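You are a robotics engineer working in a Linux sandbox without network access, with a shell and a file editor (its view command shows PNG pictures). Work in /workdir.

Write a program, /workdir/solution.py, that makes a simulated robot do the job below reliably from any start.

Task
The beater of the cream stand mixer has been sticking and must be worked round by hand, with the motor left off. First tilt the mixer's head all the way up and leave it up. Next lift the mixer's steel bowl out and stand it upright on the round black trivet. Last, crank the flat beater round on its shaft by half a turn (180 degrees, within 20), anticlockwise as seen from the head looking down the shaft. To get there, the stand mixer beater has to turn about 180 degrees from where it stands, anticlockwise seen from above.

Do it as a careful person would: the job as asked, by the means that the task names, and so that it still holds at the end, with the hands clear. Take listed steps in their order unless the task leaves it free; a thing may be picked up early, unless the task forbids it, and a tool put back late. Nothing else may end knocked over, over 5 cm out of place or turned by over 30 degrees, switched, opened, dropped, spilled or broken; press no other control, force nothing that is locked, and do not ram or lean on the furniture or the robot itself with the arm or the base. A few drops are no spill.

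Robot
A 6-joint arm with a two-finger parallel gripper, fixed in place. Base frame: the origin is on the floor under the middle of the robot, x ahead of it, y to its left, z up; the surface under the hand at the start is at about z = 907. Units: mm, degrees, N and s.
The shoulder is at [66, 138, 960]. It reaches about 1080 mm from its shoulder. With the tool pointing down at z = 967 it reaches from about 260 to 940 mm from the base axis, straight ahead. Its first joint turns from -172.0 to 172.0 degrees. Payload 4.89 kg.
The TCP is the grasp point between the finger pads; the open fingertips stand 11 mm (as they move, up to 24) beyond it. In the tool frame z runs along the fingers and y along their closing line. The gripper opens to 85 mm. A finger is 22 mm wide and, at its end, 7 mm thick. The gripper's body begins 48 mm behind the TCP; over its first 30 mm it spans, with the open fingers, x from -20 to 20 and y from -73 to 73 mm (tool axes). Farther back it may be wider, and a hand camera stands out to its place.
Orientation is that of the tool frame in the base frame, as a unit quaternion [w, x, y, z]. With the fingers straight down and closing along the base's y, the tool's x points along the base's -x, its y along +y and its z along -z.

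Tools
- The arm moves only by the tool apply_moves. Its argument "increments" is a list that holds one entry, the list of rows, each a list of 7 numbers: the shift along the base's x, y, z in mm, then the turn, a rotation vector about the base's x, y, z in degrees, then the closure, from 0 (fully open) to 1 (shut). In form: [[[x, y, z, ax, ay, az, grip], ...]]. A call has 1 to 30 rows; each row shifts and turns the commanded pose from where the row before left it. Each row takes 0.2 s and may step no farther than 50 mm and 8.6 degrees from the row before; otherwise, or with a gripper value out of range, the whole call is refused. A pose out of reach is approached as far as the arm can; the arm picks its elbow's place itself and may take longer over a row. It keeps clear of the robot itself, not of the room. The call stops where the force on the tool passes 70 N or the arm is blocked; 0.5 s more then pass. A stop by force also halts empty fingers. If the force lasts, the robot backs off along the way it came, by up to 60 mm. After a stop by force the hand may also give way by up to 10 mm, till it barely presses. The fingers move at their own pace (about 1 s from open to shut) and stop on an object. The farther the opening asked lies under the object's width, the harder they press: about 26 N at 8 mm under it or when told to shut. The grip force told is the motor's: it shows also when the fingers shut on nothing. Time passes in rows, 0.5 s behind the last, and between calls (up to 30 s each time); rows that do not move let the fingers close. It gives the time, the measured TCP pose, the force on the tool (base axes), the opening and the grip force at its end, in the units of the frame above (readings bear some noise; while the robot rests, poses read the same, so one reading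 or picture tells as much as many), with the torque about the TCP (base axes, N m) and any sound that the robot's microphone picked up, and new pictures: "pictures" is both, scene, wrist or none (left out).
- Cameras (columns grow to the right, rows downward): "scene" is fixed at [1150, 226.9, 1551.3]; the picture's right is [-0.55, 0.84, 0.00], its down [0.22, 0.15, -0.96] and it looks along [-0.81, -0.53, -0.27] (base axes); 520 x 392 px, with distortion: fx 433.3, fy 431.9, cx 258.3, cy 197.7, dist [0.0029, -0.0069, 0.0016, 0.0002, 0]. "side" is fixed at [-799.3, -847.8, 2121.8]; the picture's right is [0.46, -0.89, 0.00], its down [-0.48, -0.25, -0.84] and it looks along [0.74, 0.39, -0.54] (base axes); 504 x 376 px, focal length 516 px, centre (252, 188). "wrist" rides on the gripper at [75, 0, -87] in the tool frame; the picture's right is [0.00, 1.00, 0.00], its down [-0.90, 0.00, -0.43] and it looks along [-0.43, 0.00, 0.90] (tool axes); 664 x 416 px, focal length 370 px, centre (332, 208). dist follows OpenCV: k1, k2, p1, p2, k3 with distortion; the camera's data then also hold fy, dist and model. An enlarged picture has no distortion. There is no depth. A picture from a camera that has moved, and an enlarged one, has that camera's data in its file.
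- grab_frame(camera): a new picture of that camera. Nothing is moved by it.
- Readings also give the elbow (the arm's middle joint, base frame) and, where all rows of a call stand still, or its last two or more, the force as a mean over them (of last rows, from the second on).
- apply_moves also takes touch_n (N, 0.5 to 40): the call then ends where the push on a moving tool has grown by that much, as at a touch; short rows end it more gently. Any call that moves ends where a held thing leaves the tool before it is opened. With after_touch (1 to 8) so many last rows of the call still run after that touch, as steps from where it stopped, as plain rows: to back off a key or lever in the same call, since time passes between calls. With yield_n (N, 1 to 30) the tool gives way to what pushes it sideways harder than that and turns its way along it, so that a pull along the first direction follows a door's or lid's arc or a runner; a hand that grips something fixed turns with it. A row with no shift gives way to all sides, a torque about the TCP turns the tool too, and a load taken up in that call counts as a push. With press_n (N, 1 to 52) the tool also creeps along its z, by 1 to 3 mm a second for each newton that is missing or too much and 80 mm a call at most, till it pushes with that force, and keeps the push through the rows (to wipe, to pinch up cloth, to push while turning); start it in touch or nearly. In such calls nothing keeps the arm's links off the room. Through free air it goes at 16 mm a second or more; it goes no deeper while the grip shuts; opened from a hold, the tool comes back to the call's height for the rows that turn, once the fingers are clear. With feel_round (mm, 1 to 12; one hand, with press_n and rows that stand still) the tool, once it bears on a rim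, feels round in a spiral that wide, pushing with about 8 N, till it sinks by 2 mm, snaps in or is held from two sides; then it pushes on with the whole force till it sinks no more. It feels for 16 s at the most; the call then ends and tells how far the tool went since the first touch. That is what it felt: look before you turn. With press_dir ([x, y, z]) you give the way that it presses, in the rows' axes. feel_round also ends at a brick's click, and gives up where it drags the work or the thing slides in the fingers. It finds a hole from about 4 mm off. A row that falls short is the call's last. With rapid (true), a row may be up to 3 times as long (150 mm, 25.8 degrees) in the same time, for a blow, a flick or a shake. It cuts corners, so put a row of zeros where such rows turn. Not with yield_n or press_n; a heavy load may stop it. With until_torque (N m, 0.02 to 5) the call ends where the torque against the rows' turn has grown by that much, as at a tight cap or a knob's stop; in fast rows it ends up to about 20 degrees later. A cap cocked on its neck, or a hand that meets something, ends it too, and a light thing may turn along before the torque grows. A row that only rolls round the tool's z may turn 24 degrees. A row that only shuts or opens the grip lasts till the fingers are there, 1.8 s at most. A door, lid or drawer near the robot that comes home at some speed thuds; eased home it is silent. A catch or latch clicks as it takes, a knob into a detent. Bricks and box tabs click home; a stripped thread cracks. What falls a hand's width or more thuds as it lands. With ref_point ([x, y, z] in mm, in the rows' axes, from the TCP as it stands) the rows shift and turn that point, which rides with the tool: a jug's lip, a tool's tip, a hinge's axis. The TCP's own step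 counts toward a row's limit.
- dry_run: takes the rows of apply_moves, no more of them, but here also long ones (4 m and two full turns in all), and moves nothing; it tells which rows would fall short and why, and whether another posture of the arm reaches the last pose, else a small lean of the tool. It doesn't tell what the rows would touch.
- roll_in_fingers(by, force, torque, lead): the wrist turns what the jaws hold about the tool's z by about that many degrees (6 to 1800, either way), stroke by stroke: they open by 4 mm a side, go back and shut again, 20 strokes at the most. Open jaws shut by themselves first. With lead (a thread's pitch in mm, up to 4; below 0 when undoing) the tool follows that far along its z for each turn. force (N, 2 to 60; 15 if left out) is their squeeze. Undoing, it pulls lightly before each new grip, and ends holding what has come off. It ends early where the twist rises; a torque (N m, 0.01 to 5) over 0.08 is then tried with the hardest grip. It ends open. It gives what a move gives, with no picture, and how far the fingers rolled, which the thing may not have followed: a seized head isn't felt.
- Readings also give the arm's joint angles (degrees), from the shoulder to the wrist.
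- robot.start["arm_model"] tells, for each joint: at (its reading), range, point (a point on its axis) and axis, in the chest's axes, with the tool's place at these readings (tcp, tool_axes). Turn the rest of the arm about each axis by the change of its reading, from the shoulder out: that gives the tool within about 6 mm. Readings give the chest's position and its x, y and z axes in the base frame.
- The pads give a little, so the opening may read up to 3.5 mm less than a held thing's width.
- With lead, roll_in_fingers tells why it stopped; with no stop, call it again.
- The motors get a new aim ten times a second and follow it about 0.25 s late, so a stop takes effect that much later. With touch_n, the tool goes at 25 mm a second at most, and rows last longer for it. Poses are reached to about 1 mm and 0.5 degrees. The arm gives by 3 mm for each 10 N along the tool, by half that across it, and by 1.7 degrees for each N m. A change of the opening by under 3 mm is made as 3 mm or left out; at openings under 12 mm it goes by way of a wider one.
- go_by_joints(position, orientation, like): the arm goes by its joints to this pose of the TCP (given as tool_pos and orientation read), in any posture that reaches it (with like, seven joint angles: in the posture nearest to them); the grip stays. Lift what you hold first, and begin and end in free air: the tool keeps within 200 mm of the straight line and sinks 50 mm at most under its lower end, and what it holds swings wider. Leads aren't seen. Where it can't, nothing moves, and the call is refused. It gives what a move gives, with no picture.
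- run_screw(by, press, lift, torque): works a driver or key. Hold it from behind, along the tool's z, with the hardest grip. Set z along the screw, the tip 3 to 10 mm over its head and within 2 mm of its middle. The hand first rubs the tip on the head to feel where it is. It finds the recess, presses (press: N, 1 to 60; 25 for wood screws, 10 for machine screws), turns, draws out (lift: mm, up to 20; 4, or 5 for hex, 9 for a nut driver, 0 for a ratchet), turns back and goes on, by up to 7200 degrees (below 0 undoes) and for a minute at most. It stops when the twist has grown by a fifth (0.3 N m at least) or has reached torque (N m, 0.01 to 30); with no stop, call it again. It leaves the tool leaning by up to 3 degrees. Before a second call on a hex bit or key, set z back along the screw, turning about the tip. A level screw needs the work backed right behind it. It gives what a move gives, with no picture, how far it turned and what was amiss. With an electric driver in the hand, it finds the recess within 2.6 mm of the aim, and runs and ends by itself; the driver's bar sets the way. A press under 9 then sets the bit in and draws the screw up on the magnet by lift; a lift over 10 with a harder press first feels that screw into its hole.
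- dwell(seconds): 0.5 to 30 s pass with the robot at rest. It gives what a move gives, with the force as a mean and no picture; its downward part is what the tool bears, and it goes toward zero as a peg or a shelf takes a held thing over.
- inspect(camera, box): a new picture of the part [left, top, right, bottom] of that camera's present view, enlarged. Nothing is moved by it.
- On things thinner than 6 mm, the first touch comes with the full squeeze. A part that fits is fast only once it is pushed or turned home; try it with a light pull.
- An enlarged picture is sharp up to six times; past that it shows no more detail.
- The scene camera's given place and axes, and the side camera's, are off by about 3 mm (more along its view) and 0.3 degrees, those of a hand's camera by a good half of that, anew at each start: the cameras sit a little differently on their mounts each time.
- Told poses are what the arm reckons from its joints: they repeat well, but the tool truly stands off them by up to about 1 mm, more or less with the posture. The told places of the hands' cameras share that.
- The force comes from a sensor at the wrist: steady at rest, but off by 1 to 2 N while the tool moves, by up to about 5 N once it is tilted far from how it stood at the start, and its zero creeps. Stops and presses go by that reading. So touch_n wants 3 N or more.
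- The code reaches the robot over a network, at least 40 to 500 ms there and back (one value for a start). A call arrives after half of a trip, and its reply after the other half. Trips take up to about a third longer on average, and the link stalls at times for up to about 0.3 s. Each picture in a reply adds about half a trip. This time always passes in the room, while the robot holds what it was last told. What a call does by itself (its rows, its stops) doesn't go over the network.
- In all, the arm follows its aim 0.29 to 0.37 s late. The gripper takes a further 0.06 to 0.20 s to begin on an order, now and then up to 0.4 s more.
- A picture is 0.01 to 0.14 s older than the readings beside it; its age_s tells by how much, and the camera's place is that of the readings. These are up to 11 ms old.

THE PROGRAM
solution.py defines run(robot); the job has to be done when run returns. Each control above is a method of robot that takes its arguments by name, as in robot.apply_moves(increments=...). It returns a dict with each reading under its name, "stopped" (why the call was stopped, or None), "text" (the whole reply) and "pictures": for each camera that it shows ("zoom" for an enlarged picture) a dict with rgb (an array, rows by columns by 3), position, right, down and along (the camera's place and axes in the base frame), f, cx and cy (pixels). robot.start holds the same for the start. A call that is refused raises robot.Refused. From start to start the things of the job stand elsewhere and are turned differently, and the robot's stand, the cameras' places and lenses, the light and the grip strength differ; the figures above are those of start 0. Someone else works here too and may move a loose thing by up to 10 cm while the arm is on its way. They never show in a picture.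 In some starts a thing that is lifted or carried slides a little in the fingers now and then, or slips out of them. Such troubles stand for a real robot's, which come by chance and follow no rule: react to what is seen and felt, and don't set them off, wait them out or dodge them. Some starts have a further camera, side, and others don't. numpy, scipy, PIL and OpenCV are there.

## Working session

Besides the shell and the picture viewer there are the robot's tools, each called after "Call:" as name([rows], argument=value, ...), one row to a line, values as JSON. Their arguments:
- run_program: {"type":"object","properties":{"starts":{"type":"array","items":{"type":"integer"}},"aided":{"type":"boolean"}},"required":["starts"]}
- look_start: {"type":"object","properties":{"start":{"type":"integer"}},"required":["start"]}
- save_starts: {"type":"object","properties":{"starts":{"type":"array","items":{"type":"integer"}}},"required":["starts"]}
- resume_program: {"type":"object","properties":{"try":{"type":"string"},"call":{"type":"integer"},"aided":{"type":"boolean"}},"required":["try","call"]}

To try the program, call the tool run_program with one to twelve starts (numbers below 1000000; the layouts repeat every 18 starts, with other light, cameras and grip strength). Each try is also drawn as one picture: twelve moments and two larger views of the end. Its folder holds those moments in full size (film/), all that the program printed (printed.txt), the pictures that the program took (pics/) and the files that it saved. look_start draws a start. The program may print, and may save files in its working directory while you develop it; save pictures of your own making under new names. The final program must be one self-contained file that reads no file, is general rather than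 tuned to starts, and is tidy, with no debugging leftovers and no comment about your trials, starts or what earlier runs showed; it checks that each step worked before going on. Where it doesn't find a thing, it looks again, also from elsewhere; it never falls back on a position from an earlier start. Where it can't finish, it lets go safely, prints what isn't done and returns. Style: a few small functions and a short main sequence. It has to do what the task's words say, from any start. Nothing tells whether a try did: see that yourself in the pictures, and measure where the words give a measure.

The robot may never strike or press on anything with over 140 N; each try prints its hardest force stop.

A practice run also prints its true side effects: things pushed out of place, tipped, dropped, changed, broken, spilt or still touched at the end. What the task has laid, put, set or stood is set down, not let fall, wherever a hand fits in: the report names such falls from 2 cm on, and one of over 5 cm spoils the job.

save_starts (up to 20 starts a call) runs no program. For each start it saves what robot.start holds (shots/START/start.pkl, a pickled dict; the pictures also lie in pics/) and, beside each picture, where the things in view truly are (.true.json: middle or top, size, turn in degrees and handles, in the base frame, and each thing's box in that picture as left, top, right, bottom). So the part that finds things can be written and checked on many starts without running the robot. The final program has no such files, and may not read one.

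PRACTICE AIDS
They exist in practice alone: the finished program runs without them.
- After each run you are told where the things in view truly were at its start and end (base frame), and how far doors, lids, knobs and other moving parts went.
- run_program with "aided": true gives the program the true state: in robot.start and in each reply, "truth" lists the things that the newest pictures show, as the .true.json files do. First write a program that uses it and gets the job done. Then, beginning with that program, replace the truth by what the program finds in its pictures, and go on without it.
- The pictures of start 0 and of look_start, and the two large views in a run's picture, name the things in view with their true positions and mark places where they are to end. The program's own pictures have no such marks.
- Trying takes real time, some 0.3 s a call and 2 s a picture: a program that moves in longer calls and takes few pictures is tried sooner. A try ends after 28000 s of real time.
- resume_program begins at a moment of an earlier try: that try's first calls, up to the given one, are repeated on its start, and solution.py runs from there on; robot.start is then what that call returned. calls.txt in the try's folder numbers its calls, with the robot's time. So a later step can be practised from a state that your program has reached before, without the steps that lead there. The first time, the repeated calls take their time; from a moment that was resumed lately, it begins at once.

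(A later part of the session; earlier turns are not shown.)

Call:
run_program(starts=[36000,36001,36002,36003,36004,36005,36006,36007,36008,36009,36010,36011])

```text
start 36000: the program ran to its end; ended at 141 s after 68 calls; force stops 0; side effects: none; picture: runs/030_start36000/film.png
truly, at the start (base frame, mm): stand mixer head middle [673.0, -419.0, 1191.0], turned to -0.0 degrees (shut 0.0, open 50.0); mixer bowl middle [609.0, -367.0, 1021.0], turned -142.0 degrees; trivet top [311.0, -395.0, 924.0], turned -140.0 degrees; stand mixer beater middle [623.0, -356.0, 1033.0], turned to 0.0 degrees (shut 0.0, open 180.0)
truly, at the end (base frame, mm): stand mixer head middle [726.0, -486.0, 1267.0], turned to 50.0 degrees (shut 0.0, open 50.0); mixer bowl middle [299.0, -413.0, 999.0], turned -115.0 degrees; trivet top [311.0, -395.0, 924.0], turned -140.0 degrees; stand mixer beater middle [619.0, -350.0, 1227.0], turned to 179.3 degrees (shut 0.0, open 180.0); stand mixer speed dial middle [699.0, -570.0, 1212.0], turned to 0.0 degrees (shut 0.0, open 120.0); stand mixer middle [666.0, -410.0, 1018.0], turned -142.0 degrees; trivet middle [311.0, -395.0, 915.0], turned -140.0 degrees
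truly, parts that move: stand mixer head turns from 0 (shut) to 50 (open) degrees: -0 at the start, -0 to 50 on the way, 50 at the end; stand mixer beater turns from 0 (shut) to 180 (open) degrees: 0 at the start, 0 to 179.3 on the way, 179.3 at the end; stand mixer speed dial turns from 0 (shut) to 120 (open) degrees: 0 at the start, 0 to 0 on the way, 0 at the end; wall unit top drawer slides from 0 (shut) to 420 (open) mm: 0 at the start, 0 to 0 on the way, 0 at the end
Done: the head is up, the bowl is on the trivet and the beater has made half a turn.

start 36001: the program ran to its end; ended at 137 s after 68 calls; force stops 0; side effects: none; picture: runs/030_start36001/film.png
truly, at the start (base frame, mm): stand mixer head middle [752.0, -261.0, 1196.0], turned to -0.0 degrees (shut 0.0, open 50.0); mixer bowl middle [678.0, -224.0, 1026.0], turned -130.0 degrees; trivet top [368.0, -314.0, 929.0], turned 83.0 degrees; stand mixer beater middle [690.0, -210.0, 1038.0], turned to 0.0 degrees (shut 0.0, open 180.0)
truly, at the end (base frame, mm): stand mixer head middle [818.0, -316.0, 1272.0], turned to 50.0 degrees (shut 0.0, open 50.0); mixer bowl middle [368.0, -336.0, 1004.0], turned -93.0 degrees; stand mixer beater middle [685.0, -205.0, 1232.0], turned to 179.5 degrees (shut 0.0, open 180.0); stand mixer speed dial middle [809.0, -404.0, 1217.0], turned to 0.0 degrees (shut 0.0, open 120.0); stand mixer middle [744.0, -255.0, 1023.0], turned -130.0 degrees
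truly, parts that move: stand mixer head turns from 0 (shut) to 50 (open) degrees: -0 at the start, -0 to 50 on the way, 50 at the end; stand mixer beater turns from 0 (shut) to 180 (open) degrees: 0 at the start, 0 to 179.6 on the way, 179.5 at the end; stand mixer speed dial turns from 0 (shut) to 120 (open) degrees: 0 at the start, 0 to 0 on the way, 0 at the end; wall unit top drawer slides from 0 (shut) to 420 (open) mm: 0 at the start, 0 to 0 on the way, 0 at the end
Done: the head is up, the bowl is on the trivet and the beater has made half a turn.

start 36002: the program ran to its end; ended at 156 s after 68 calls; force stops 0; side effects: none; picture: runs/030_start36002/film.png
truly, at the start (base frame, mm): stand mixer head middle [735.0, -418.0, 1193.0], turned to -0.0 degrees (shut 0.0, open 50.0); mixer bowl middle [667.0, -371.0, 1023.0], turned -138.0 degrees; trivet top [365.0, -430.0, 926.0], turned 76.0 degrees; stand mixer beater middle [680.0, -358.0, 1035.0], turned to 0.0 degrees (shut 0.0, open 180.0)
truly, at the end (base frame, mm): stand mixer head middle [792.0, -481.0, 1269.0], turned to 50.0 degrees (shut 0.0, open 50.0); mixer bowl middle [357.0, -445.0, 1001.0], turned -129.0 degrees; trivet top [365.0, -430.0, 926.0], turned 76.0 degrees; stand mixer beater middle [676.0, -353.0, 1229.0], turned to 179.3 degrees (shut 0.0, open 180.0); stand mixer speed dial middle [772.0, -567.0, 1214.0], turned to 0.0 degrees (shut 0.0, open 120.0); stand mixer middle [728.0, -410.0, 1020.0], turned -138.0 degrees; trivet middle [365.0, -430.0, 917.0], turned 76.0 degrees
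truly, parts that move: stand mixer head turns from 0 (shut) to 50 (open) degrees: -0 at the start, -0 to 50 on the way, 50 at the end; stand mixer beater turns from 0 (shut) to 180 (open) degrees: 0 at the start, 0 to 179.3 on the way, 179.3 at the end; stand mixer speed dial turns from 0 (shut) to 120 (open) degrees: 0 at the start, 0 to 0 on the way, 0 at the end; wall unit top drawer slides from 0 (shut) to 420 (open) mm: 0 at the start, 0 to 0 on the way, 0 at the end
Done: the head is up, the bowl is on the trivet and the beater has made half a turn.

start 36003: the program ran to its end; ended at 164 s after 68 calls; force stops 0; side effects: none; picture: runs/030_start36003/film.png
truly, at the start (base frame, mm): stand mixer head middle [748.0, -309.0, 1202.0], turned to -0.0 degrees (shut 0.0, open 50.0); mixer bowl middle [675.0, -269.0, 1032.0], turned -132.0 degrees; trivet top [326.0, -354.0, 934.0], turned 162.0 degrees; stand mixer beater middle [687.0, -255.0, 1043.0], turned to 0.0 degrees (shut 0.0, open 180.0)
truly, at the end (base frame, mm): stand mixer head middle [811.0, -366.0, 1278.0], turned to 50.0 degrees (shut 0.0, open 50.0); mixer bowl middle [326.0, -371.0, 1009.0], turned -99.0 degrees; trivet top [326.0, -354.0, 934.0], turned 162.0 degrees; stand mixer beater middle [682.0, -250.0, 1238.0], turned to 182.3 degrees (shut 0.0, open 180.0); stand mixer speed dial middle [799.0, -454.0, 1222.0], turned to 0.0 degrees (shut 0.0, open 120.0); stand mixer middle [739.0, -302.0, 1028.0], turned -132.0 degrees
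truly, parts that move: stand mixer head turns from 0 (shut) to 50 (open) degrees: -0 at the start, -0 to 50 on the way, 50 at the end; stand mixer beater turns from 0 (shut) to 180 (open) degrees: 0 at the start, -0.1 to 182.3 on the way, 182.3 at the end; stand mixer speed dial turns from 0 (shut) to 120 (open) degrees: 0 at the start, 0 to 0 on the way, 0 at the end; wall unit top drawer slides from 0 (shut) to 420 (open) mm: 0 at the start, 0 to 0 on the way, 0 at the end
Done: the head is up, the bowl is on the trivet and the beater has made half a turn.

start 36004: the program ran to its end; ended at 148 s after 68 calls; force stops 0; side effects: none; picture: runs/030_start36004/film.png
truly, at the start (base frame, mm): stand mixer head middle [737.0, -379.0, 1193.0], turned to -0.0 degrees (shut 0.0, open 50.0); mixer bowl middle [668.0, -333.0, 1023.0], turned -137.0 degrees; trivet top [399.0, -421.0, 926.0], turned -139.0 degrees; stand mixer beater middle [681.0, -320.0, 1035.0], turned to 0.0 degrees (shut 0.0, open 180.0)
truly, at the end (base frame, mm): stand mixer head middle [795.0, -441.0, 1269.0], turned to 50.0 degrees (shut 0.0, open 50.0); mixer bowl middle [390.0, -435.0, 1001.0], turned -131.0 degrees; trivet top [399.0, -421.0, 926.0], turned -139.0 degrees; stand mixer beater middle [677.0, -315.0, 1229.0], turned to 179.3 degrees (shut 0.0, open 180.0); stand mixer speed dial middle [776.0, -527.0, 1214.0], turned to 0.0 degrees (shut 0.0, open 120.0); stand mixer middle [729.0, -371.0, 1020.0], turned -137.0 degrees; trivet middle [399.0, -421.0, 917.0], turned -139.0 degrees
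truly, parts that move: stand mixer head turns from 0 (shut) to 50 (open) degrees: -0 at the start, -0 to 50 on the way, 50 at the end; stand mixer beater turns from 0 (shut) to 180 (open) degrees: 0 at the start, -0.2 to 179.3 on the way, 179.3 at the end; stand mixer speed dial turns from 0 (shut) to 120 (open) degrees: 0 at the start, 0 to 0 on the way, 0 at the end; wall unit top drawer slides from 0 (shut) to 420 (open) mm: 0 at the start, 0 to 0 on the way, 0 at the end
Done: the head is up, the bowl is on the trivet and the beater has made half a turn.

start 36005: the program ran to its end; ended at 158 s after 68 calls; force stops 0; side effects: none; picture: runs/030_start36005/film.png
truly, at the start (base frame, mm): stand mixer head middle [795.0, -233.0, 1203.0], turned to -0.0 degrees (shut 0.0, open 50.0); mixer bowl middle [720.0, -197.0, 1033.0], turned -129.0 degrees; trivet top [438.0, -369.0, 936.0], turned -120.0 degrees; stand mixer beater middle [732.0, -183.0, 1045.0], turned to 0.0 degrees (shut 0.0, open 180.0)
truly, at the end (base frame, mm): stand mixer head middle [861.0, -287.0, 1279.0], turned to 50.0 degrees (shut 0.0, open 50.0); mixer bowl middle [428.0, -382.0, 1011.0], turned -124.0 degrees; trivet top [438.0, -369.0, 936.0], turned -120.0 degrees; stand mixer beater middle [726.0, -178.0, 1239.0], turned to 179.8 degrees (shut 0.0, open 180.0); stand mixer speed dial middle [854.0, -375.0, 1224.0], turned to 0.0 degrees (shut 0.0, open 120.0); stand mixer middle [786.0, -227.0, 1030.0], turned -129.0 degrees
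truly, parts that move: stand mixer head turns from 0 (shut) to 50 (open) degrees: -0 at the start, -0 to 50 on the way, 50 at the end; stand mixer beater turns from 0 (shut) to 180 (open) degrees: 0 at the start, 0 to 179.8 on the way, 179.8 at the end; stand mixer speed dial turns from 0 (shut) to 120 (open) degrees: 0 at the start, 0 to 0 on the way, 0 at the end; wall unit top drawer slides from 0 (shut) to 420 (open) mm: 0 at the start, 0 to 0 on the way, 0 at the end
Done: the head is up, the bowl is on the trivet and the beater has made half a turn.

start 36006: the program ran to its end; ended at 149 s after 69 calls; force stops 0; side effects: none; picture: runs/030_start36006/film.png
truly, at the start (base frame, mm): stand mixer head middle [694.0, -416.0, 1205.0], turned to -0.0 degrees (shut 0.0, open 50.0); mixer bowl middle [629.0, -364.0, 1035.0], turned -141.0 degrees; trivet top [331.0, -415.0, 937.0], turned -73.0 degrees; stand mixer beater middle [643.0, -353.0, 1047.0], turned to 0.0 degrees (shut 0.0, open 180.0); front right hob knob middle [519.0, 230.0, 934.0], turned to 0.0 degrees (shut 0.0, open 180.0); back right hob knob middle [463.0, 300.0, 934.0], turned to 0.0 degrees (shut 0.0, open 180.0); back left hob knob middle [406.0, 370.0, 934.0], turned to 0.0 degrees (shut 0.0, open 180.0); hob grate middle [730.0, 343.0, 940.0], turned -51.0 degrees; oven temperature dial middle [394.0, 124.0, 826.0], turned to 0.0 degrees (shut 0.0, open 260.0)
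truly, at the end (base frame, mm): stand mixer head middle [748.0, -482.0, 1281.0], turned to 49.9 degrees (shut 0.0, open 50.0); mixer bowl middle [320.0, -430.0, 1013.0], turned -126.0 degrees; trivet top [331.0, -415.0, 937.0], turned -73.0 degrees; stand mixer beater middle [639.0, -347.0, 1241.0], turned to 181.4 degrees (shut 0.0, open 180.0); stand mixer speed dial middle [722.0, -566.0, 1226.0], turned to 0.0 degrees (shut 0.0, open 120.0); stand mixer middle [687.0, -407.0, 1031.0], turned -141.0 degrees; trivet middle [331.0, -415.0, 928.0], turned -73.0 degrees
truly, parts that move: stand mixer head turns from 0 (shut) to 50 (open) degrees: -0 at the start, -0 to 50 on the way, 49.9 at the end; stand mixer beater turns from 0 (shut) to 180 (open) degrees: 0 at the start, 0 to 181.4 on the way, 181.4 at the end; front right hob knob turns from 0 (shut) to 180 (open) degrees: 0 at the start, 0 to 0 on the way, 0 at the end; back right hob knob turns from 0 (shut) to 180 (open) degrees: 0 at the start, 0 to 0 on the way, 0 at the end; back left hob knob turns from 0 (shut) to 180 (open) degrees: 0 at the start, 0 to 0 on the way, 0 at the end; oven temperature dial turns from 0 (shut) to 260 (open) degrees: 0 at the start, 0 to 0 on the way, 0 at the end; stand mixer speed dial turns from 0 (shut) to 120 (open) degrees: 0 at the start, 0 to 0 on the way, 0 at the end; wall unit top drawer slides from 0 (shut) to 420 (open) mm: 0 at the start, 0 to 0 on the way, 0 at the end
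Done: the head is up, the bowl is on the trivet and the beater has made half a turn.

start 36007: the program ran to its end; ended at 146 s after 68 calls; force stops 0; side effects: none; picture: runs/030_start36007/film.png
truly, at the start (base frame, mm): stand mixer head middle [710.0, -264.0, 1197.0], turned to -0.0 degrees (shut 0.0, open 50.0); mixer bowl middle [635.0, -228.0, 1027.0], turned -129.0 degrees; trivet top [328.0, -351.0, 929.0], turned -164.0 degrees; stand mixer beater middle [647.0, -213.0, 1038.0], turned to 0.0 degrees (shut 0.0, open 180.0)
truly, at the end (base frame, mm): stand mixer head middle [776.0, -318.0, 1273.0], turned to 50.0 degrees (shut 0.0, open 50.0); mixer bowl middle [325.0, -367.0, 1004.0], turned -97.0 degrees; trivet top [328.0, -351.0, 929.0], turned -164.0 degrees; stand mixer beater middle [641.0, -209.0, 1233.0], turned to 179.1 degrees (shut 0.0, open 180.0); stand mixer speed dial middle [769.0, -406.0, 1217.0], turned to 0.0 degrees (shut 0.0, open 120.0); stand mixer middle [701.0, -257.0, 1023.0], turned -129.0 degrees
truly, parts that move: stand mixer head turns from 0 (shut) to 50 (open) degrees: -0 at the start, -0 to 50 on the way, 50 at the end; stand mixer beater turns from 0 (shut) to 180 (open) degrees: 0 at the start, 0 to 179.2 on the way, 179.1 at the end; stand mixer speed dial turns from 0 (shut) to 120 (open) degrees: 0 at the start, 0 to 0 on the way, 0 at the end; wall unit top drawer slides from 0 (shut) to 420 (open) mm: 0 at the start, 0 to 0 on the way, 0 at the end
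Done: the head is up, the bowl is on the trivet and the beater has made half a turn.

start 36008: the program ran to its end; ended at 136 s after 68 calls; force stops 0; side effects: none; picture: runs/030_start36008/film.png
truly, at the start (base frame, mm): stand mixer head middle [696.0, -366.0, 1198.0], turned to -0.0 degrees (shut 0.0, open 50.0); mixer bowl middle [630.0, -315.0, 1028.0], turned -140.0 degrees; trivet top [271.0, -346.0, 930.0], turned 104.0 degrees; stand mixer beater middle [644.0, -304.0, 1040.0], turned to 0.0 degrees (shut 0.0, open 180.0)
truly, at the end (base frame, mm): stand mixer head middle [750.0, -432.0, 1274.0], turned to 50.0 degrees (shut 0.0, open 50.0); mixer bowl middle [266.0, -353.0, 1006.0], turned -87.0 degrees; trivet top [271.0, -346.0, 930.0], turned 104.0 degrees; stand mixer beater middle [640.0, -298.0, 1234.0], turned to 179.8 degrees (shut 0.0, open 180.0); stand mixer speed dial middle [726.0, -516.0, 1219.0], turned to 0.0 degrees (shut 0.0, open 120.0); stand mixer middle [689.0, -358.0, 1024.0], turned -140.0 degrees
truly, parts that move: stand mixer head turns from 0 (shut) to 50 (open) degrees: -0 at the start, -0 to 50 on the way, 50 at the end; stand mixer beater turns from 0 (shut) to 180 (open) degrees: 0 at the start, -0.2 to 179.8 on the way, 179.8 at the end; stand mixer speed dial turns from 0 (shut) to 120 (open) degrees: 0 at the start, 0 to 0 on the way, 0 at the end; wall unit top drawer slides from 0 (shut) to 420 (open) mm: 0 at the start, 0 to 0 on the way, 0 at the end
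Done: the head is up, the bowl is on the trivet and the beater has made half a turn.

start 36009: the program ran to its end; ended at 142 s after 68 calls; force stops 0; side effects: none; picture: runs/030_start36009/film.png
truly, at the start (base frame, mm): stand mixer head middle [713.0, -344.0, 1200.0], turned to -0.0 degrees (shut 0.0, open 50.0); mixer bowl middle [645.0, -295.0, 1030.0], turned -139.0 degrees; trivet top [315.0, -343.0, 933.0], turned -147.0 degrees; stand mixer beater middle [659.0, -283.0, 1042.0], turned to 0.0 degrees (shut 0.0, open 180.0)
truly, at the end (base frame, mm): stand mixer head middle [769.0, -408.0, 1276.0], turned to 49.9 degrees (shut 0.0, open 50.0); mixer bowl middle [314.0, -355.0, 1008.0], turned -92.0 degrees; trivet top [315.0, -343.0, 933.0], turned -147.0 degrees; stand mixer beater middle [654.0, -278.0, 1236.0], turned to 181.2 degrees (shut 0.0, open 180.0); stand mixer speed dial middle [747.0, -493.0, 1221.0], turned to 0.0 degrees (shut 0.0, open 120.0); stand mixer middle [705.0, -336.0, 1027.0], turned -139.0 degrees
truly, parts that move: stand mixer head turns from 0 (shut) to 50 (open) degrees: -0 at the start, -0 to 50 on the way, 49.9 at the end; stand mixer beater turns from 0 (shut) to 180 (open) degrees: 0 at the start, 0 to 181.2 on the way, 181.2 at the end; stand mixer speed dial turns from 0 (shut) to 120 (open) degrees: 0 at the start, 0 to 0 on the way, 0 at the end; wall unit top drawer slides from 0 (shut) to 420 (open) mm: 0 at the start, 0 to 0 on the way, 0 at the end
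Done: the head is up, the bowl is on the trivet and the beater has made half a turn.

start 36010: the program ran to its end; ended at 148 s after 68 calls; force stops 0; side effects: none; picture: runs/030_start36010/film.png
truly, at the start (base frame, mm): stand mixer head middle [762.0, -291.0, 1196.0], turned to -0.0 degrees (shut 0.0, open 50.0); mixer bowl middle [691.0, -249.0, 1026.0], turned -133.0 degrees; trivet top [521.0, -424.0, 929.0], turned -127.0 degrees; stand mixer beater middle [703.0, -235.0, 1038.0], turned to 0.0 degrees (shut 0.0, open 180.0)
truly, at the end (base frame, mm): stand mixer head middle [824.0, -349.0, 1272.0], turned to 49.9 degrees (shut 0.0, open 50.0); mixer bowl middle [507.0, -427.0, 1004.0], turned -154.0 degrees; trivet top [521.0, -424.0, 929.0], turned -127.0 degrees; stand mixer beater middle [698.0, -230.0, 1232.0], turned to 180.9 degrees (shut 0.0, open 180.0); stand mixer speed dial middle [810.0, -436.0, 1217.0], turned to 0.0 degrees (shut 0.0, open 120.0); stand mixer middle [754.0, -283.0, 1023.0], turned -133.0 degrees
truly, parts that move: stand mixer head turns from 0 (shut) to 50 (open) degrees: -0 at the start, -0 to 50 on the way, 49.9 at the end; stand mixer beater turns from 0 (shut) to 180 (open) degrees: 0 at the start, -0.1 to 181 on the way, 180.9 at the end; stand mixer speed dial turns from 0 (shut) to 120 (open) degrees: 0 at the start, 0 to 0 on the way, 0 at the end; wall unit top drawer slides from 0 (shut) to 420 (open) mm: 0 at the start, 0 to 0 on the way, 0 at the end
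Done: the head is up, the bowl is on the trivet and the beater has made half a turn.

start 36011: the program ran to its end; ended at 146 s after 68 calls; force stops 0; side effects: none; picture: runs/030_start36011/film.png
truly, at the start (base frame, mm): stand mixer head middle [752.0, -366.0, 1203.0], turned to -0.0 degrees (shut 0.0, open 50.0); mixer bowl middle [681.0, -323.0, 1033.0], turned -134.0 degrees; trivet top [361.0, -372.0, 936.0], turned 70.0 degrees; stand mixer beater middle [693.0, -310.0, 1045.0], turned to 0.0 degrees (shut 0.0, open 180.0)
truly, at the end (base frame, mm): stand mixer head middle [813.0, -425.0, 1279.0], turned to 50.0 degrees (shut 0.0, open 50.0); mixer bowl middle [359.0, -383.0, 1011.0], turned -103.0 degrees; trivet top [361.0, -372.0, 936.0], turned 70.0 degrees; stand mixer beater middle [688.0, -305.0, 1239.0], turned to 178.7 degrees (shut 0.0, open 180.0); stand mixer speed dial middle [798.0, -512.0, 1224.0], turned to 0.0 degrees (shut 0.0, open 120.0); stand mixer middle [744.0, -359.0, 1030.0], turned -134.0 degrees; trivet middle [361.0, -372.0, 927.0], turned 70.0 degrees
truly, parts that move: stand mixer head turns from 0 (shut) to 50 (open) degrees: -0 at the start, -0 to 50 on the way, 50 at the end; stand mixer beater turns from 0 (shut) to 180 (open) degrees: 0 at the start, 0 to 178.7 on the way, 178.7 at the end; stand mixer speed dial turns from 0 (shut) to 120 (open) degrees: 0 at the start, 0 to 0 on the way, 0 at the end; wall unit top drawer slides from 0 (shut) to 420 (open) mm: 0 at the start, 0 to 0 on the way, 0 at the end
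Done: the head is up, the bowl is on the trivet and the beater has made half a turn.
```

Call:
run_program(starts=[36012,36013,36014,36015,36016,36017,54012,54013,54014,54015,54016,54017])

```text
start 36012: the program ran to its end; ended at 142 s after 68 calls; force stops 0; side effects: none; picture: runs/031_start36012/film.png
truly, at the start (base frame, mm): stand mixer head middle [675.0, -408.0, 1202.0], turned to -0.0 degrees (shut 0.0, open 50.0); mixer bowl middle [609.0, -358.0, 1032.0], turned -140.0 degrees; trivet top [309.0, -371.0, 934.0], turned -132.0 degrees; stand mixer beater middle [623.0, -346.0, 1044.0], turned to 0.0 degrees (shut 0.0, open 180.0)
truly, at the end (base frame, mm): stand mixer head middle [731.0, -473.0, 1278.0], turned to 50.0 degrees (shut 0.0, open 50.0); mixer bowl middle [303.0, -398.0, 1009.0], turned -96.0 degrees; trivet top [309.0, -371.0, 934.0], turned -132.0 degrees; stand mixer beater middle [618.0, -341.0, 1238.0], turned to 180.0 degrees (shut 0.0, open 180.0); stand mixer speed dial middle [707.0, -558.0, 1223.0], turned to 0.0 degrees (shut 0.0, open 120.0); stand mixer middle [668.0, -400.0, 1028.0], turned -140.0 degrees; trivet middle [309.0, -371.0, 925.0], turned -132.0 degrees
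truly, parts that move: stand mixer head turns from 0 (shut) to 50 (open) degrees: -0 at the start, -0 to 50 on the way, 50 at the end; stand mixer beater turns from 0 (shut) to 180 (open) degrees: 0 at the start, 0 to 180.3 on the way, 180 at the end; stand mixer speed dial turns from 0 (shut) to 120 (open) degrees: 0 at the start, 0 to 0 on the way, 0 at the end; wall unit top drawer slides from 0 (shut) to 420 (open) mm: 0 at the start, 0 to 0 on the way, 0 at the end
Done: the head is up, the bowl is on the trivet and the beater has made half a turn.

start 36013: the program ran to its end; ended at 142 s after 68 calls; force stops 0; side effects: none; picture: runs/031_start36013/film.png
truly, at the start (base frame, mm): stand mixer head middle [737.0, -293.0, 1189.0], turned to -0.0 degrees (shut 0.0, open 50.0); mixer bowl middle [666.0, -251.0, 1019.0], turned -134.0 degrees; trivet top [367.0, -322.0, 921.0], turned 156.0 degrees; stand mixer beater middle [678.0, -238.0, 1030.0], turned to 0.0 degrees (shut 0.0, open 180.0)
truly, at the end (base frame, mm): stand mixer head middle [799.0, -352.0, 1265.0], turned to 50.0 degrees (shut 0.0, open 50.0); mixer bowl middle [367.0, -337.0, 996.0], turned -94.0 degrees; trivet top [367.0, -322.0, 921.0], turned 156.0 degrees; stand mixer beater middle [673.0, -233.0, 1225.0], turned to 179.8 degrees (shut 0.0, open 180.0); stand mixer speed dial middle [785.0, -439.0, 1210.0], turned to 0.0 degrees (shut 0.0, open 120.0); stand mixer middle [729.0, -286.0, 1015.0], turned -134.0 degrees; trivet middle [367.0, -322.0, 912.0], turned 156.0 degrees
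truly, parts that move: stand mixer head turns from 0 (shut) to 50 (open) degrees: -0 at the start, -0 to 50 on the way, 50 at the end; stand mixer beater turns from 0 (shut) to 180 (open) degrees: 0 at the start, -0.3 to 179.9 on the way, 179.8 at the end; stand mixer speed dial turns from 0 (shut) to 120 (open) degrees: 0 at the start, 0 to 0 on the way, 0 at the end; wall unit top drawer slides from 0 (shut) to 420 (open) mm: 0 at the start, 0 to 0 on the way, 0 at the end
Done: the head is up, the bowl is on the trivet and the beater has made half a turn.

start 36014: the program ran to its end; ended at 151 s after 69 calls; force stops 0; side effects: none; picture: runs/031_start36014/film.png
truly, at the start (base frame, mm): stand mixer head middle [672.0, -401.0, 1203.0], turned to -0.0 degrees (shut 0.0, open 50.0); mixer bowl middle [604.0, -353.0, 1033.0], turned -139.0 degrees; trivet top [381.0, -475.0, 936.0], turned -44.0 degrees; stand mixer beater middle [618.0, -341.0, 1045.0], turned to 0.0 degrees (shut 0.0, open 180.0); front right hob knob middle [470.0, 236.0, 932.0], turned to 0.0 degrees (shut 0.0, open 180.0); back right hob knob middle [411.0, 304.0, 932.0], turned to 0.0 degrees (shut 0.0, open 180.0); hob grate middle [677.0, 358.0, 938.0], turned -49.0 degrees; oven temperature dial middle [349.0, 125.0, 825.0], turned to 0.0 degrees (shut 0.0, open 260.0)
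truly, at the end (base frame, mm): stand mixer head middle [728.0, -466.0, 1279.0], turned to 50.0 degrees (shut 0.0, open 50.0); mixer bowl middle [372.0, -474.0, 1011.0], turned -139.0 degrees; trivet top [381.0, -475.0, 936.0], turned -44.0 degrees; stand mixer beater middle [614.0, -335.0, 1239.0], turned to 179.4 degrees (shut 0.0, open 180.0); stand mixer speed dial middle [705.0, -551.0, 1224.0], turned to 0.0 degrees (shut 0.0, open 120.0); stand mixer middle [664.0, -393.0, 1030.0], turned -139.0 degrees
truly, parts that move: stand mixer head turns from 0 (shut) to 50 (open) degrees: -0 at the start, -0 to 50 on the way, 50 at the end; stand mixer beater turns from 0 (shut) to 180 (open) degrees: 0 at the start, 0 to 179.5 on the way, 179.4 at the end; front right hob knob turns from 0 (shut) to 180 (open) degrees: 0 at the start, 0 to 0 on the way, 0 at the end; back right hob knob turns from 0 (shut) to 180 (open) degrees: 0 at the start, 0 to 0 on the way, 0 at the end; oven temperature dial turns from 0 (shut) to 260 (open) degrees: 0 at the start, 0 to 0 on the way, 0 at the end; stand mixer speed dial turns from 0 (shut) to 120 (open) degrees: 0 at the start, 0 to 0 on the way, 0 at the end; wall unit top drawer slides from 0 (shut) to 420 (open) mm: 0 at the start, 0 to 0 on the way, 0 at the end
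Done: the head is up, the bowl is on the trivet and the beater has made half a turn.

start 36015: the program ran to its end; ended at 172 s after 68 calls; force stops 0; side effects: none; picture: runs/031_start36015/film.png
truly, at the start (base frame, mm): stand mixer head middle [755.0, -353.0, 1192.0], turned to -0.0 degrees (shut 0.0, open 50.0); mixer bowl middle [686.0, -307.0, 1022.0], turned -137.0 degrees; trivet top [354.0, -395.0, 924.0], turned -131.0 degrees; stand mixer beater middle [699.0, -294.0, 1033.0], turned to 0.0 degrees (shut 0.0, open 180.0)
truly, at the end (base frame, mm): stand mixer head middle [813.0, -415.0, 1268.0], turned to 50.0 degrees (shut 0.0, open 50.0); mixer bowl middle [344.0, -408.0, 999.0], turned -119.0 degrees; trivet top [354.0, -395.0, 924.0], turned -131.0 degrees; stand mixer beater middle [695.0, -289.0, 1228.0], turned to 179.3 degrees (shut 0.0, open 180.0); stand mixer speed dial middle [794.0, -502.0, 1212.0], turned to 0.0 degrees (shut 0.0, open 120.0); stand mixer middle [747.0, -345.0, 1018.0], turned -137.0 degrees
truly, parts that move: stand mixer head turns from 0 (shut) to 50 (open) degrees: -0 at the start, -0 to 50 on the way, 50 at the end; stand mixer beater turns from 0 (shut) to 180 (open) degrees: 0 at the start, -0.2 to 179.3 on the way, 179.3 at the end; stand mixer speed dial turns from 0 (shut) to 120 (open) degrees: 0 at the start, 0 to 0 on the way, 0 at the end; wall unit top drawer slides from 0 (shut) to 420 (open) mm: 0 at the start, 0 to 0 on the way, 0 at the end
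Done: the head is up, the bowl is on the trivet and the beater has made half a turn.

start 36016: the program ran to its end; ended at 148 s after 68 calls; force stops 0; side effects: none; picture: runs/031_start36016/film.png
truly, at the start (base frame, mm): stand mixer head middle [759.0, -384.0, 1199.0], turned to -0.0 degrees (shut 0.0, open 50.0); mixer bowl middle [689.0, -340.0, 1029.0], turned -135.0 degrees; trivet top [531.0, -509.0, 931.0], turned 127.0 degrees; stand mixer beater middle [702.0, -327.0, 1040.0], turned to 0.0 degrees (shut 0.0, open 180.0)
truly, at the end (base frame, mm): stand mixer head middle [820.0, -444.0, 1275.0], turned to 50.0 degrees (shut 0.0, open 50.0); mixer bowl middle [517.0, -516.0, 1006.0], turned -154.0 degrees; trivet top [531.0, -509.0, 931.0], turned 127.0 degrees; stand mixer beater middle [697.0, -322.0, 1235.0], turned to 179.4 degrees (shut 0.0, open 180.0); stand mixer speed dial middle [804.0, -530.0, 1219.0], turned to 0.0 degrees (shut 0.0, open 120.0); stand mixer middle [752.0, -376.0, 1025.0], turned -135.0 degrees
truly, parts that move: stand mixer head turns from 0 (shut) to 50 (open) degrees: -0 at the start, -0 to 50 on the way, 50 at the end; stand mixer beater turns from 0 (shut) to 180 (open) degrees: 0 at the start, -0.4 to 179.5 on the way, 179.4 at the end; stand mixer speed dial turns from 0 (shut) to 120 (open) degrees: 0 at the start, 0 to 0 on the way, 0 at the end; wall unit top drawer slides from 0 (shut) to 420 (open) mm: 0 at the start, 0 to 0 on the way, 0 at the end
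Done: the head is up, the bowl is on the trivet and the beater has made half a turn.

start 36017: the program ran to its end; ended at 146 s after 68 calls; force stops 0; side effects: none; picture: runs/031_start36017/film.png
truly, at the start (base frame, mm): stand mixer head middle [756.0, -321.0, 1197.0], turned to -0.0 degrees (shut 0.0, open 50.0); mixer bowl middle [684.0, -280.0, 1027.0], turned -132.0 degrees; trivet top [390.0, -392.0, 929.0], turned 36.0 degrees; stand mixer beater middle [696.0, -267.0, 1038.0], turned to 0.0 degrees (shut 0.0, open 180.0)
truly, at the end (base frame, mm): stand mixer head middle [820.0, -378.0, 1273.0], turned to 50.0 degrees (shut 0.0, open 50.0); mixer bowl middle [377.0, -409.0, 1004.0], turned -122.0 degrees; trivet top [390.0, -392.0, 929.0], turned 36.0 degrees; stand mixer beater middle [691.0, -262.0, 1233.0], turned to 179.9 degrees (shut 0.0, open 180.0); stand mixer speed dial middle [808.0, -465.0, 1218.0], turned to 0.0 degrees (shut 0.0, open 120.0); stand mixer middle [748.0, -314.0, 1023.0], turned -132.0 degrees
truly, parts that move: stand mixer head turns from 0 (shut) to 50 (open) degrees: -0 at the start, -0 to 50 on the way, 50 at the end; stand mixer beater turns from 0 (shut) to 180 (open) degrees: 0 at the start, -0.2 to 179.9 on the way, 179.9 at the end; stand mixer speed dial turns from 0 (shut) to 120 (open) degrees: 0 at the start, 0 to 0 on the way, 0 at the end; wall unit top drawer slides from 0 (shut) to 420 (open) mm: 0 at the start, 0 to 0 on the way, 0 at the end
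Done: the head is up, the bowl is on the trivet and the beater has made half a turn.

start 54012: the program ran to its end; ended at 138 s after 68 calls; force stops 0; side effects: none; picture: runs/031_start54012/film.png
truly, at the start (base frame, mm): stand mixer head middle [675.0, -408.0, 1202.0], turned to -0.0 degrees (shut 0.0, open 50.0); mixer bowl middle [609.0, -358.0, 1032.0], turned -140.0 degrees; trivet top [309.0, -371.0, 934.0], turned -132.0 degrees; stand mixer beater middle [623.0, -346.0, 1044.0], turned to 0.0 degrees (shut 0.0, open 180.0)
truly, at the end (base frame, mm): stand mixer head middle [731.0, -473.0, 1278.0], turned to 50.0 degrees (shut 0.0, open 50.0); mixer bowl middle [307.0, -402.0, 1009.0], turned -101.0 degrees; trivet top [309.0, -371.0, 934.0], turned -132.0 degrees; stand mixer beater middle [618.0, -341.0, 1238.0], turned to 180.3 degrees (shut 0.0, open 180.0); stand mixer speed dial middle [707.0, -558.0, 1223.0], turned to 0.0 degrees (shut 0.0, open 120.0); stand mixer middle [668.0, -400.0, 1028.0], turned -140.0 degrees; trivet middle [309.0, -371.0, 925.0], turned -132.0 degrees
truly, parts that move: stand mixer head turns from 0 (shut) to 50 (open) degrees: -0 at the start, -0 to 50 on the way, 50 at the end; stand mixer beater turns from 0 (shut) to 180 (open) degrees: 0 at the start, -0.3 to 180.4 on the way, 180.3 at the end; stand mixer speed dial turns from 0 (shut) to 120 (open) degrees: 0 at the start, 0 to 0 on the way, 0 at the end; wall unit top drawer slides from 0 (shut) to 420 (open) mm: 0 at the start, 0 to 0 on the way, 0 at the end
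Done: the head is up, the bowl is on the trivet and the beater has made half a turn.

start 54013: the program ran to its end; ended at 158 s after 68 calls; force stops 0; side effects: none; picture: runs/031_start54013/film.png
truly, at the start (base frame, mm): stand mixer head middle [737.0, -294.0, 1189.0], turned to -0.0 degrees (shut 0.0, open 50.0); mixer bowl middle [666.0, -251.0, 1019.0], turned -134.0 degrees; trivet top [367.0, -322.0, 921.0], turned 156.0 degrees; stand mixer beater middle [678.0, -238.0, 1030.0], turned to 0.0 degrees (shut 0.0, open 180.0)
truly, at the end (base frame, mm): stand mixer head middle [799.0, -352.0, 1265.0], turned to 49.9 degrees (shut 0.0, open 50.0); mixer bowl middle [368.0, -336.0, 996.0], turned -94.0 degrees; trivet top [367.0, -322.0, 921.0], turned 156.0 degrees; stand mixer beater middle [673.0, -233.0, 1224.0], turned to 181.7 degrees (shut 0.0, open 180.0); stand mixer speed dial middle [785.0, -439.0, 1210.0], turned to 0.0 degrees (shut 0.0, open 120.0); stand mixer middle [729.0, -286.0, 1015.0], turned -134.0 degrees; trivet middle [367.0, -322.0, 912.0], turned 156.0 degrees
truly, parts that move: stand mixer head turns from 0 (shut) to 50 (open) degrees: -0 at the start, -0 to 50 on the way, 49.9 at the end; stand mixer beater turns from 0 (shut) to 180 (open) degrees: 0 at the start, 0 to 181.7 on the way, 181.7 at the end; stand mixer speed dial turns from 0 (shut) to 120 (open) degrees: 0 at the start, 0 to 0 on the way, 0 at the end; wall unit top drawer slides from 0 (shut) to 420 (open) mm: 0 at the start, 0 to 0 on the way, 0 at the end
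Done: the head is up, the bowl is on the trivet and the beater has made half a turn.

start 54014: the program ran to its end; ended at 170 s after 84 calls; force stops 0; side effects: none; picture: runs/031_start54014/film.png
truly, at the start (base frame, mm): stand mixer head middle [672.0, -401.0, 1203.0], turned to -0.0 degrees (shut 0.0, open 50.0); mixer bowl middle [605.0, -353.0, 1033.0], turned -139.0 degrees; trivet top [381.0, -475.0, 936.0], turned -44.0 degrees; stand mixer beater middle [618.0, -341.0, 1045.0], turned to 0.0 degrees (shut 0.0, open 180.0)
truly, at the end (base frame, mm): stand mixer head middle [728.0, -466.0, 1279.0], turned to 50.0 degrees (shut 0.0, open 50.0); mixer bowl middle [372.0, -482.0, 1011.0], turned -133.0 degrees; trivet top [381.0, -475.0, 936.0], turned -44.0 degrees; stand mixer beater middle [614.0, -335.0, 1239.0], turned to 179.4 degrees (shut 0.0, open 180.0); stand mixer speed dial middle [705.0, -551.0, 1224.0], turned to 0.0 degrees (shut 0.0, open 120.0); stand mixer middle [664.0, -393.0, 1030.0], turned -139.0 degrees
truly, parts that move: stand mixer head turns from 0 (shut) to 50 (open) degrees: -0 at the start, -0 to 50 on the way, 50 at the end; stand mixer beater turns from 0 (shut) to 180 (open) degrees: 0 at the start, -0.6 to 179.4 on the way, 179.4 at the end; stand mixer speed dial turns from 0 (shut) to 120 (open) degrees: 0 at the start, 0 to 0 on the way, 0 at the end; wall unit top drawer slides from 0 (shut) to 420 (open) mm: 0 at the start, 0 to 0 on the way, 0 at the end
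Done: the head is up, the bowl is on the trivet and the beater has made half a turn.

start 54015: the program ran to its end; ended at 156 s after 68 calls; force stops 0; side effects: none; picture: runs/031_start54015/film.png
truly, at the start (base frame, mm): stand mixer head middle [755.0, -353.0, 1192.0], turned to -0.0 degrees (shut 0.0, open 50.0); mixer bowl middle [686.0, -307.0, 1022.0], turned -137.0 degrees; trivet top [354.0, -395.0, 924.0], turned -131.0 degrees; stand mixer beater middle [699.0, -294.0, 1033.0], turned to 0.0 degrees (shut 0.0, open 180.0)
truly, at the end (base frame, mm): stand mixer head middle [813.0, -415.0, 1268.0], turned to 50.0 degrees (shut 0.0, open 50.0); mixer bowl middle [345.0, -411.0, 999.0], turned -122.0 degrees; trivet top [354.0, -395.0, 924.0], turned -131.0 degrees; stand mixer beater middle [695.0, -289.0, 1228.0], turned to 181.6 degrees (shut 0.0, open 180.0); stand mixer speed dial middle [794.0, -501.0, 1212.0], turned to 0.0 degrees (shut 0.0, open 120.0); stand mixer middle [747.0, -345.0, 1018.0], turned -137.0 degrees
truly, parts that move: stand mixer head turns from 0 (shut) to 50 (open) degrees: -0 at the start, -0 to 50 on the way, 50 at the end; stand mixer beater turns from 0 (shut) to 180 (open) degrees: 0 at the start, -0.4 to 181.6 on the way, 181.6 at the end; stand mixer speed dial turns from 0 (shut) to 120 (open) degrees: 0 at the start, 0 to 0 on the way, 0 at the end; wall unit top drawer slides from 0 (shut) to 420 (open) mm: 0 at the start, 0 to 0 on the way, 0 at the end
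Done: the head is up, the bowl is on the trivet and the beater has made half a turn.

start 54016: the program ran to its end; ended at 146 s after 68 calls; force stops 0; side effects: none; picture: runs/031_start54016/film.png
truly, at the start (base frame, mm): stand mixer head middle [759.0, -384.0, 1199.0], turned to -0.0 degrees (shut 0.0, open 50.0); mixer bowl middle [689.0, -340.0, 1029.0], turned -135.0 degrees; trivet top [531.0, -509.0, 931.0], turned 127.0 degrees; stand mixer beater middle [702.0, -327.0, 1040.0], turned to 0.0 degrees (shut 0.0, open 180.0)
truly, at the end (base frame, mm): stand mixer head middle [820.0, -444.0, 1275.0], turned to 50.0 degrees (shut 0.0, open 50.0); mixer bowl middle [526.0, -504.0, 1006.0], turned -142.0 degrees; trivet top [531.0, -509.0, 931.0], turned 127.0 degrees; stand mixer beater middle [697.0, -322.0, 1235.0], turned to 179.0 degrees (shut 0.0, open 180.0); stand mixer speed dial middle [804.0, -530.0, 1219.0], turned to 0.0 degrees (shut 0.0, open 120.0); stand mixer middle [752.0, -376.0, 1025.0], turned -135.0 degrees
truly, parts that move: stand mixer head turns from 0 (shut) to 50 (open) degrees: -0 at the start, -0 to 50 on the way, 50 at the end; stand mixer beater turns from 0 (shut) to 180 (open) degrees: 0 at the start, 0 to 179 on the way, 179 at the end; stand mixer speed dial turns from 0 (shut) to 120 (open) degrees: 0 at the start, 0 to 0 on the way, 0 at the end; wall unit top drawer slides from 0 (shut) to 420 (open) mm: 0 at the start, 0 to 0 on the way, 0 at the end
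Done: the head is up, the bowl is on the trivet and the beater has made half a turn.

start 54017: the program ran to its end; ended at 165 s after 69 calls; force stops 0; side effects: none; picture: runs/031_start54017/film.png
truly, at the start (base frame, mm): stand mixer head middle [756.0, -321.0, 1197.0], turned to -0.0 degrees (shut 0.0, open 50.0); mixer bowl middle [684.0, -281.0, 1027.0], turned -132.0 degrees; trivet top [389.0, -392.0, 929.0], turned 36.0 degrees; stand mixer beater middle [696.0, -267.0, 1038.0], turned to 0.0 degrees (shut 0.0, open 180.0); front right hob knob middle [481.0, 288.0, 925.0], turned to 0.0 degrees (shut 0.0, open 180.0); back right hob knob middle [414.0, 349.0, 925.0], turned to 0.0 degrees (shut 0.0, open 180.0); back left hob knob middle [347.0, 409.0, 925.0], turned to 0.0 degrees (shut 0.0, open 180.0); hob grate middle [671.0, 434.0, 932.0], turned -42.0 degrees; oven temperature dial middle [374.0, 164.0, 818.0], turned to 0.0 degrees (shut 0.0, open 260.0)
truly, at the end (base frame, mm): stand mixer head middle [819.0, -378.0, 1273.0], turned to 49.9 degrees (shut 0.0, open 50.0); mixer bowl middle [375.0, -405.0, 1004.0], turned -124.0 degrees; trivet top [389.0, -392.0, 929.0], turned 36.0 degrees; stand mixer beater middle [691.0, -262.0, 1233.0], turned to 181.0 degrees (shut 0.0, open 180.0); stand mixer speed dial middle [807.0, -466.0, 1218.0], turned to 0.0 degrees (shut 0.0, open 120.0); stand mixer middle [748.0, -314.0, 1023.0], turned -132.0 degrees
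truly, parts that move: stand mixer head turns from 0 (shut) to 50 (open) degrees: -0 at the start, -0 to 50 on the way, 49.9 at the end; stand mixer beater turns from 0 (shut) to 180 (open) degrees: 0 at the start, -0.2 to 181 on the way, 181 at the end; front right hob knob turns from 0 (shut) to 180 (open) degrees: 0 at the start, 0 to 0 on the way, 0 at the end; back right hob knob turns from 0 (shut) to 180 (open) degrees: 0 at the start, 0 to 0 on the way, 0 at the end; back left hob knob turns from 0 (shut) to 180 (open) degrees: 0 at the start, 0 to 0 on the way, 0 at the end; oven temperature dial turns from 0 (shut) to 260 (open) degrees: 0 at the start, 0 to 0 on the way, 0 at the end; stand mixer speed dial turns from 0 (shut) to 120 (open) degrees: 0 at the start, 0 to 0 on the way, 0 at the end; wall unit top drawer slides from 0 (shut) to 420 (open) mm: 0 at the start, 0 to 0 on the way, 0 at the end
Done: the head is up, the bowl is on the trivet and the beater has made half a turn.
```

View /workdir/runs/030_start36001/film.png

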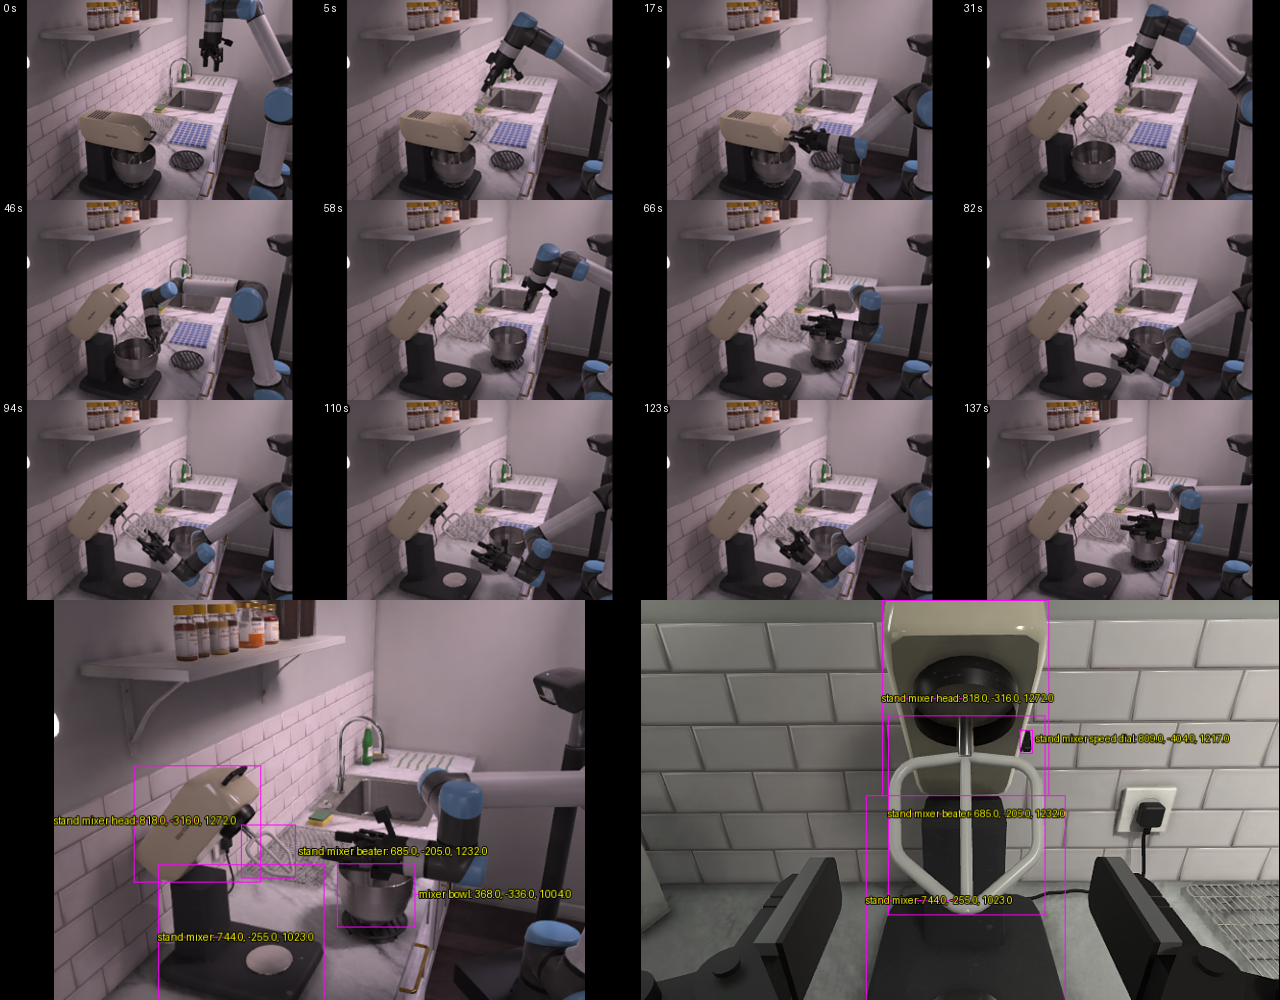

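```bash
cd /workdir && md5sum solution.py dev/sol.py; sed -n 18,56p runs/031_start54014/calls.txt | cut -c1-200; ls runs/031_start54014/pics | head -40
```

```text
5f406dc43ff3c1023bd8372015e2fdcc  solution.py
5f406dc43ff3c1023bd8372015e2fdcc  dev/sol.py
18 32.7 s apply_moves
19 34.6 s apply_moves
20 34.7 s grab_frame
21 36.8 s apply_moves
22 36.8 s grab_frame
23 41.6 s apply_moves
24 44.9 s apply_moves
25 46.4 s apply_moves
26 48.0 s apply_moves
27 51.4 s apply_moves
28 53.5 s apply_moves
29 55.0 s apply_moves
30 56.5 s apply_moves
31 59.8 s apply_moves
32 59.9 s grab_frame
33 61.9 s apply_moves
34 62.0 s grab_frame
35 64.6 s apply_moves
36 64.7 s grab_frame
37 67.8 s apply_moves
38 67.9 s grab_frame
39 71.0 s apply_moves
40 75.2 s apply_moves
41 76.7 s apply_moves
42 78.4 s apply_moves
43 79.7 s apply_moves
44 81.9 s apply_moves
45 83.2 s apply_moves
46 84.9 s apply_moves
47 88.2 s apply_moves
48 88.3 s grab_frame
49 90.1 s apply_moves
50 90.2 s grab_frame
51 91.9 s apply_moves
52 96.6 s go_by_joints
53 97.5 s apply_moves
54 101.0 s apply_moves
55 101.0 s grab_frame
56 104.7 s apply_moves
000_scene.json
000_scene.png
000_side.json
000_side.png
000_wrist.json
000_wrist.png
001_scene.json
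001_scene.png
003_wrist.json
003_wrist.png
006_wrist.json
006_wrist.png
008_wrist.json
008_wrist.png
021_wrist.json
021_wrist.png
025_wrist.json
025_wrist.png
027_wrist.json
027_wrist.png
041_wrist.json
041_wrist.png
043_wrist.json
043_wrist.png
045_wrist.json
045_wrist.png
048_wrist.json
048_wrist.png
061_wrist.json
061_wrist.png
063_wrist.json
063_wrist.png
069_wrist.json
069_wrist.png
072_wrist.json
072_wrist.png
074_wrist.json
074_wrist.png
085_wrist.json
085_wrist.png
```

View /workdir/runs/031_start54014/film.png

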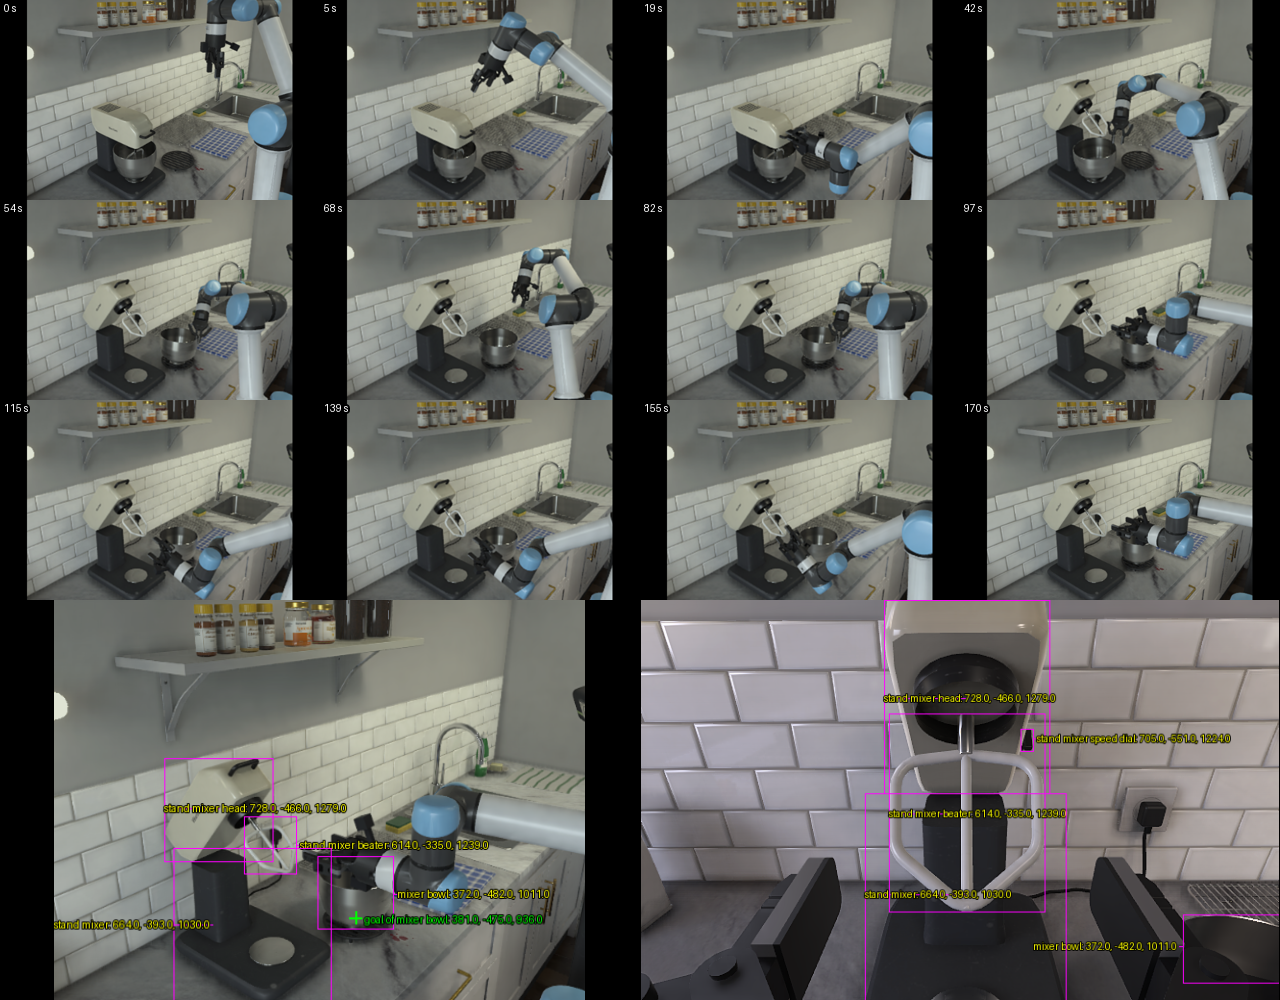

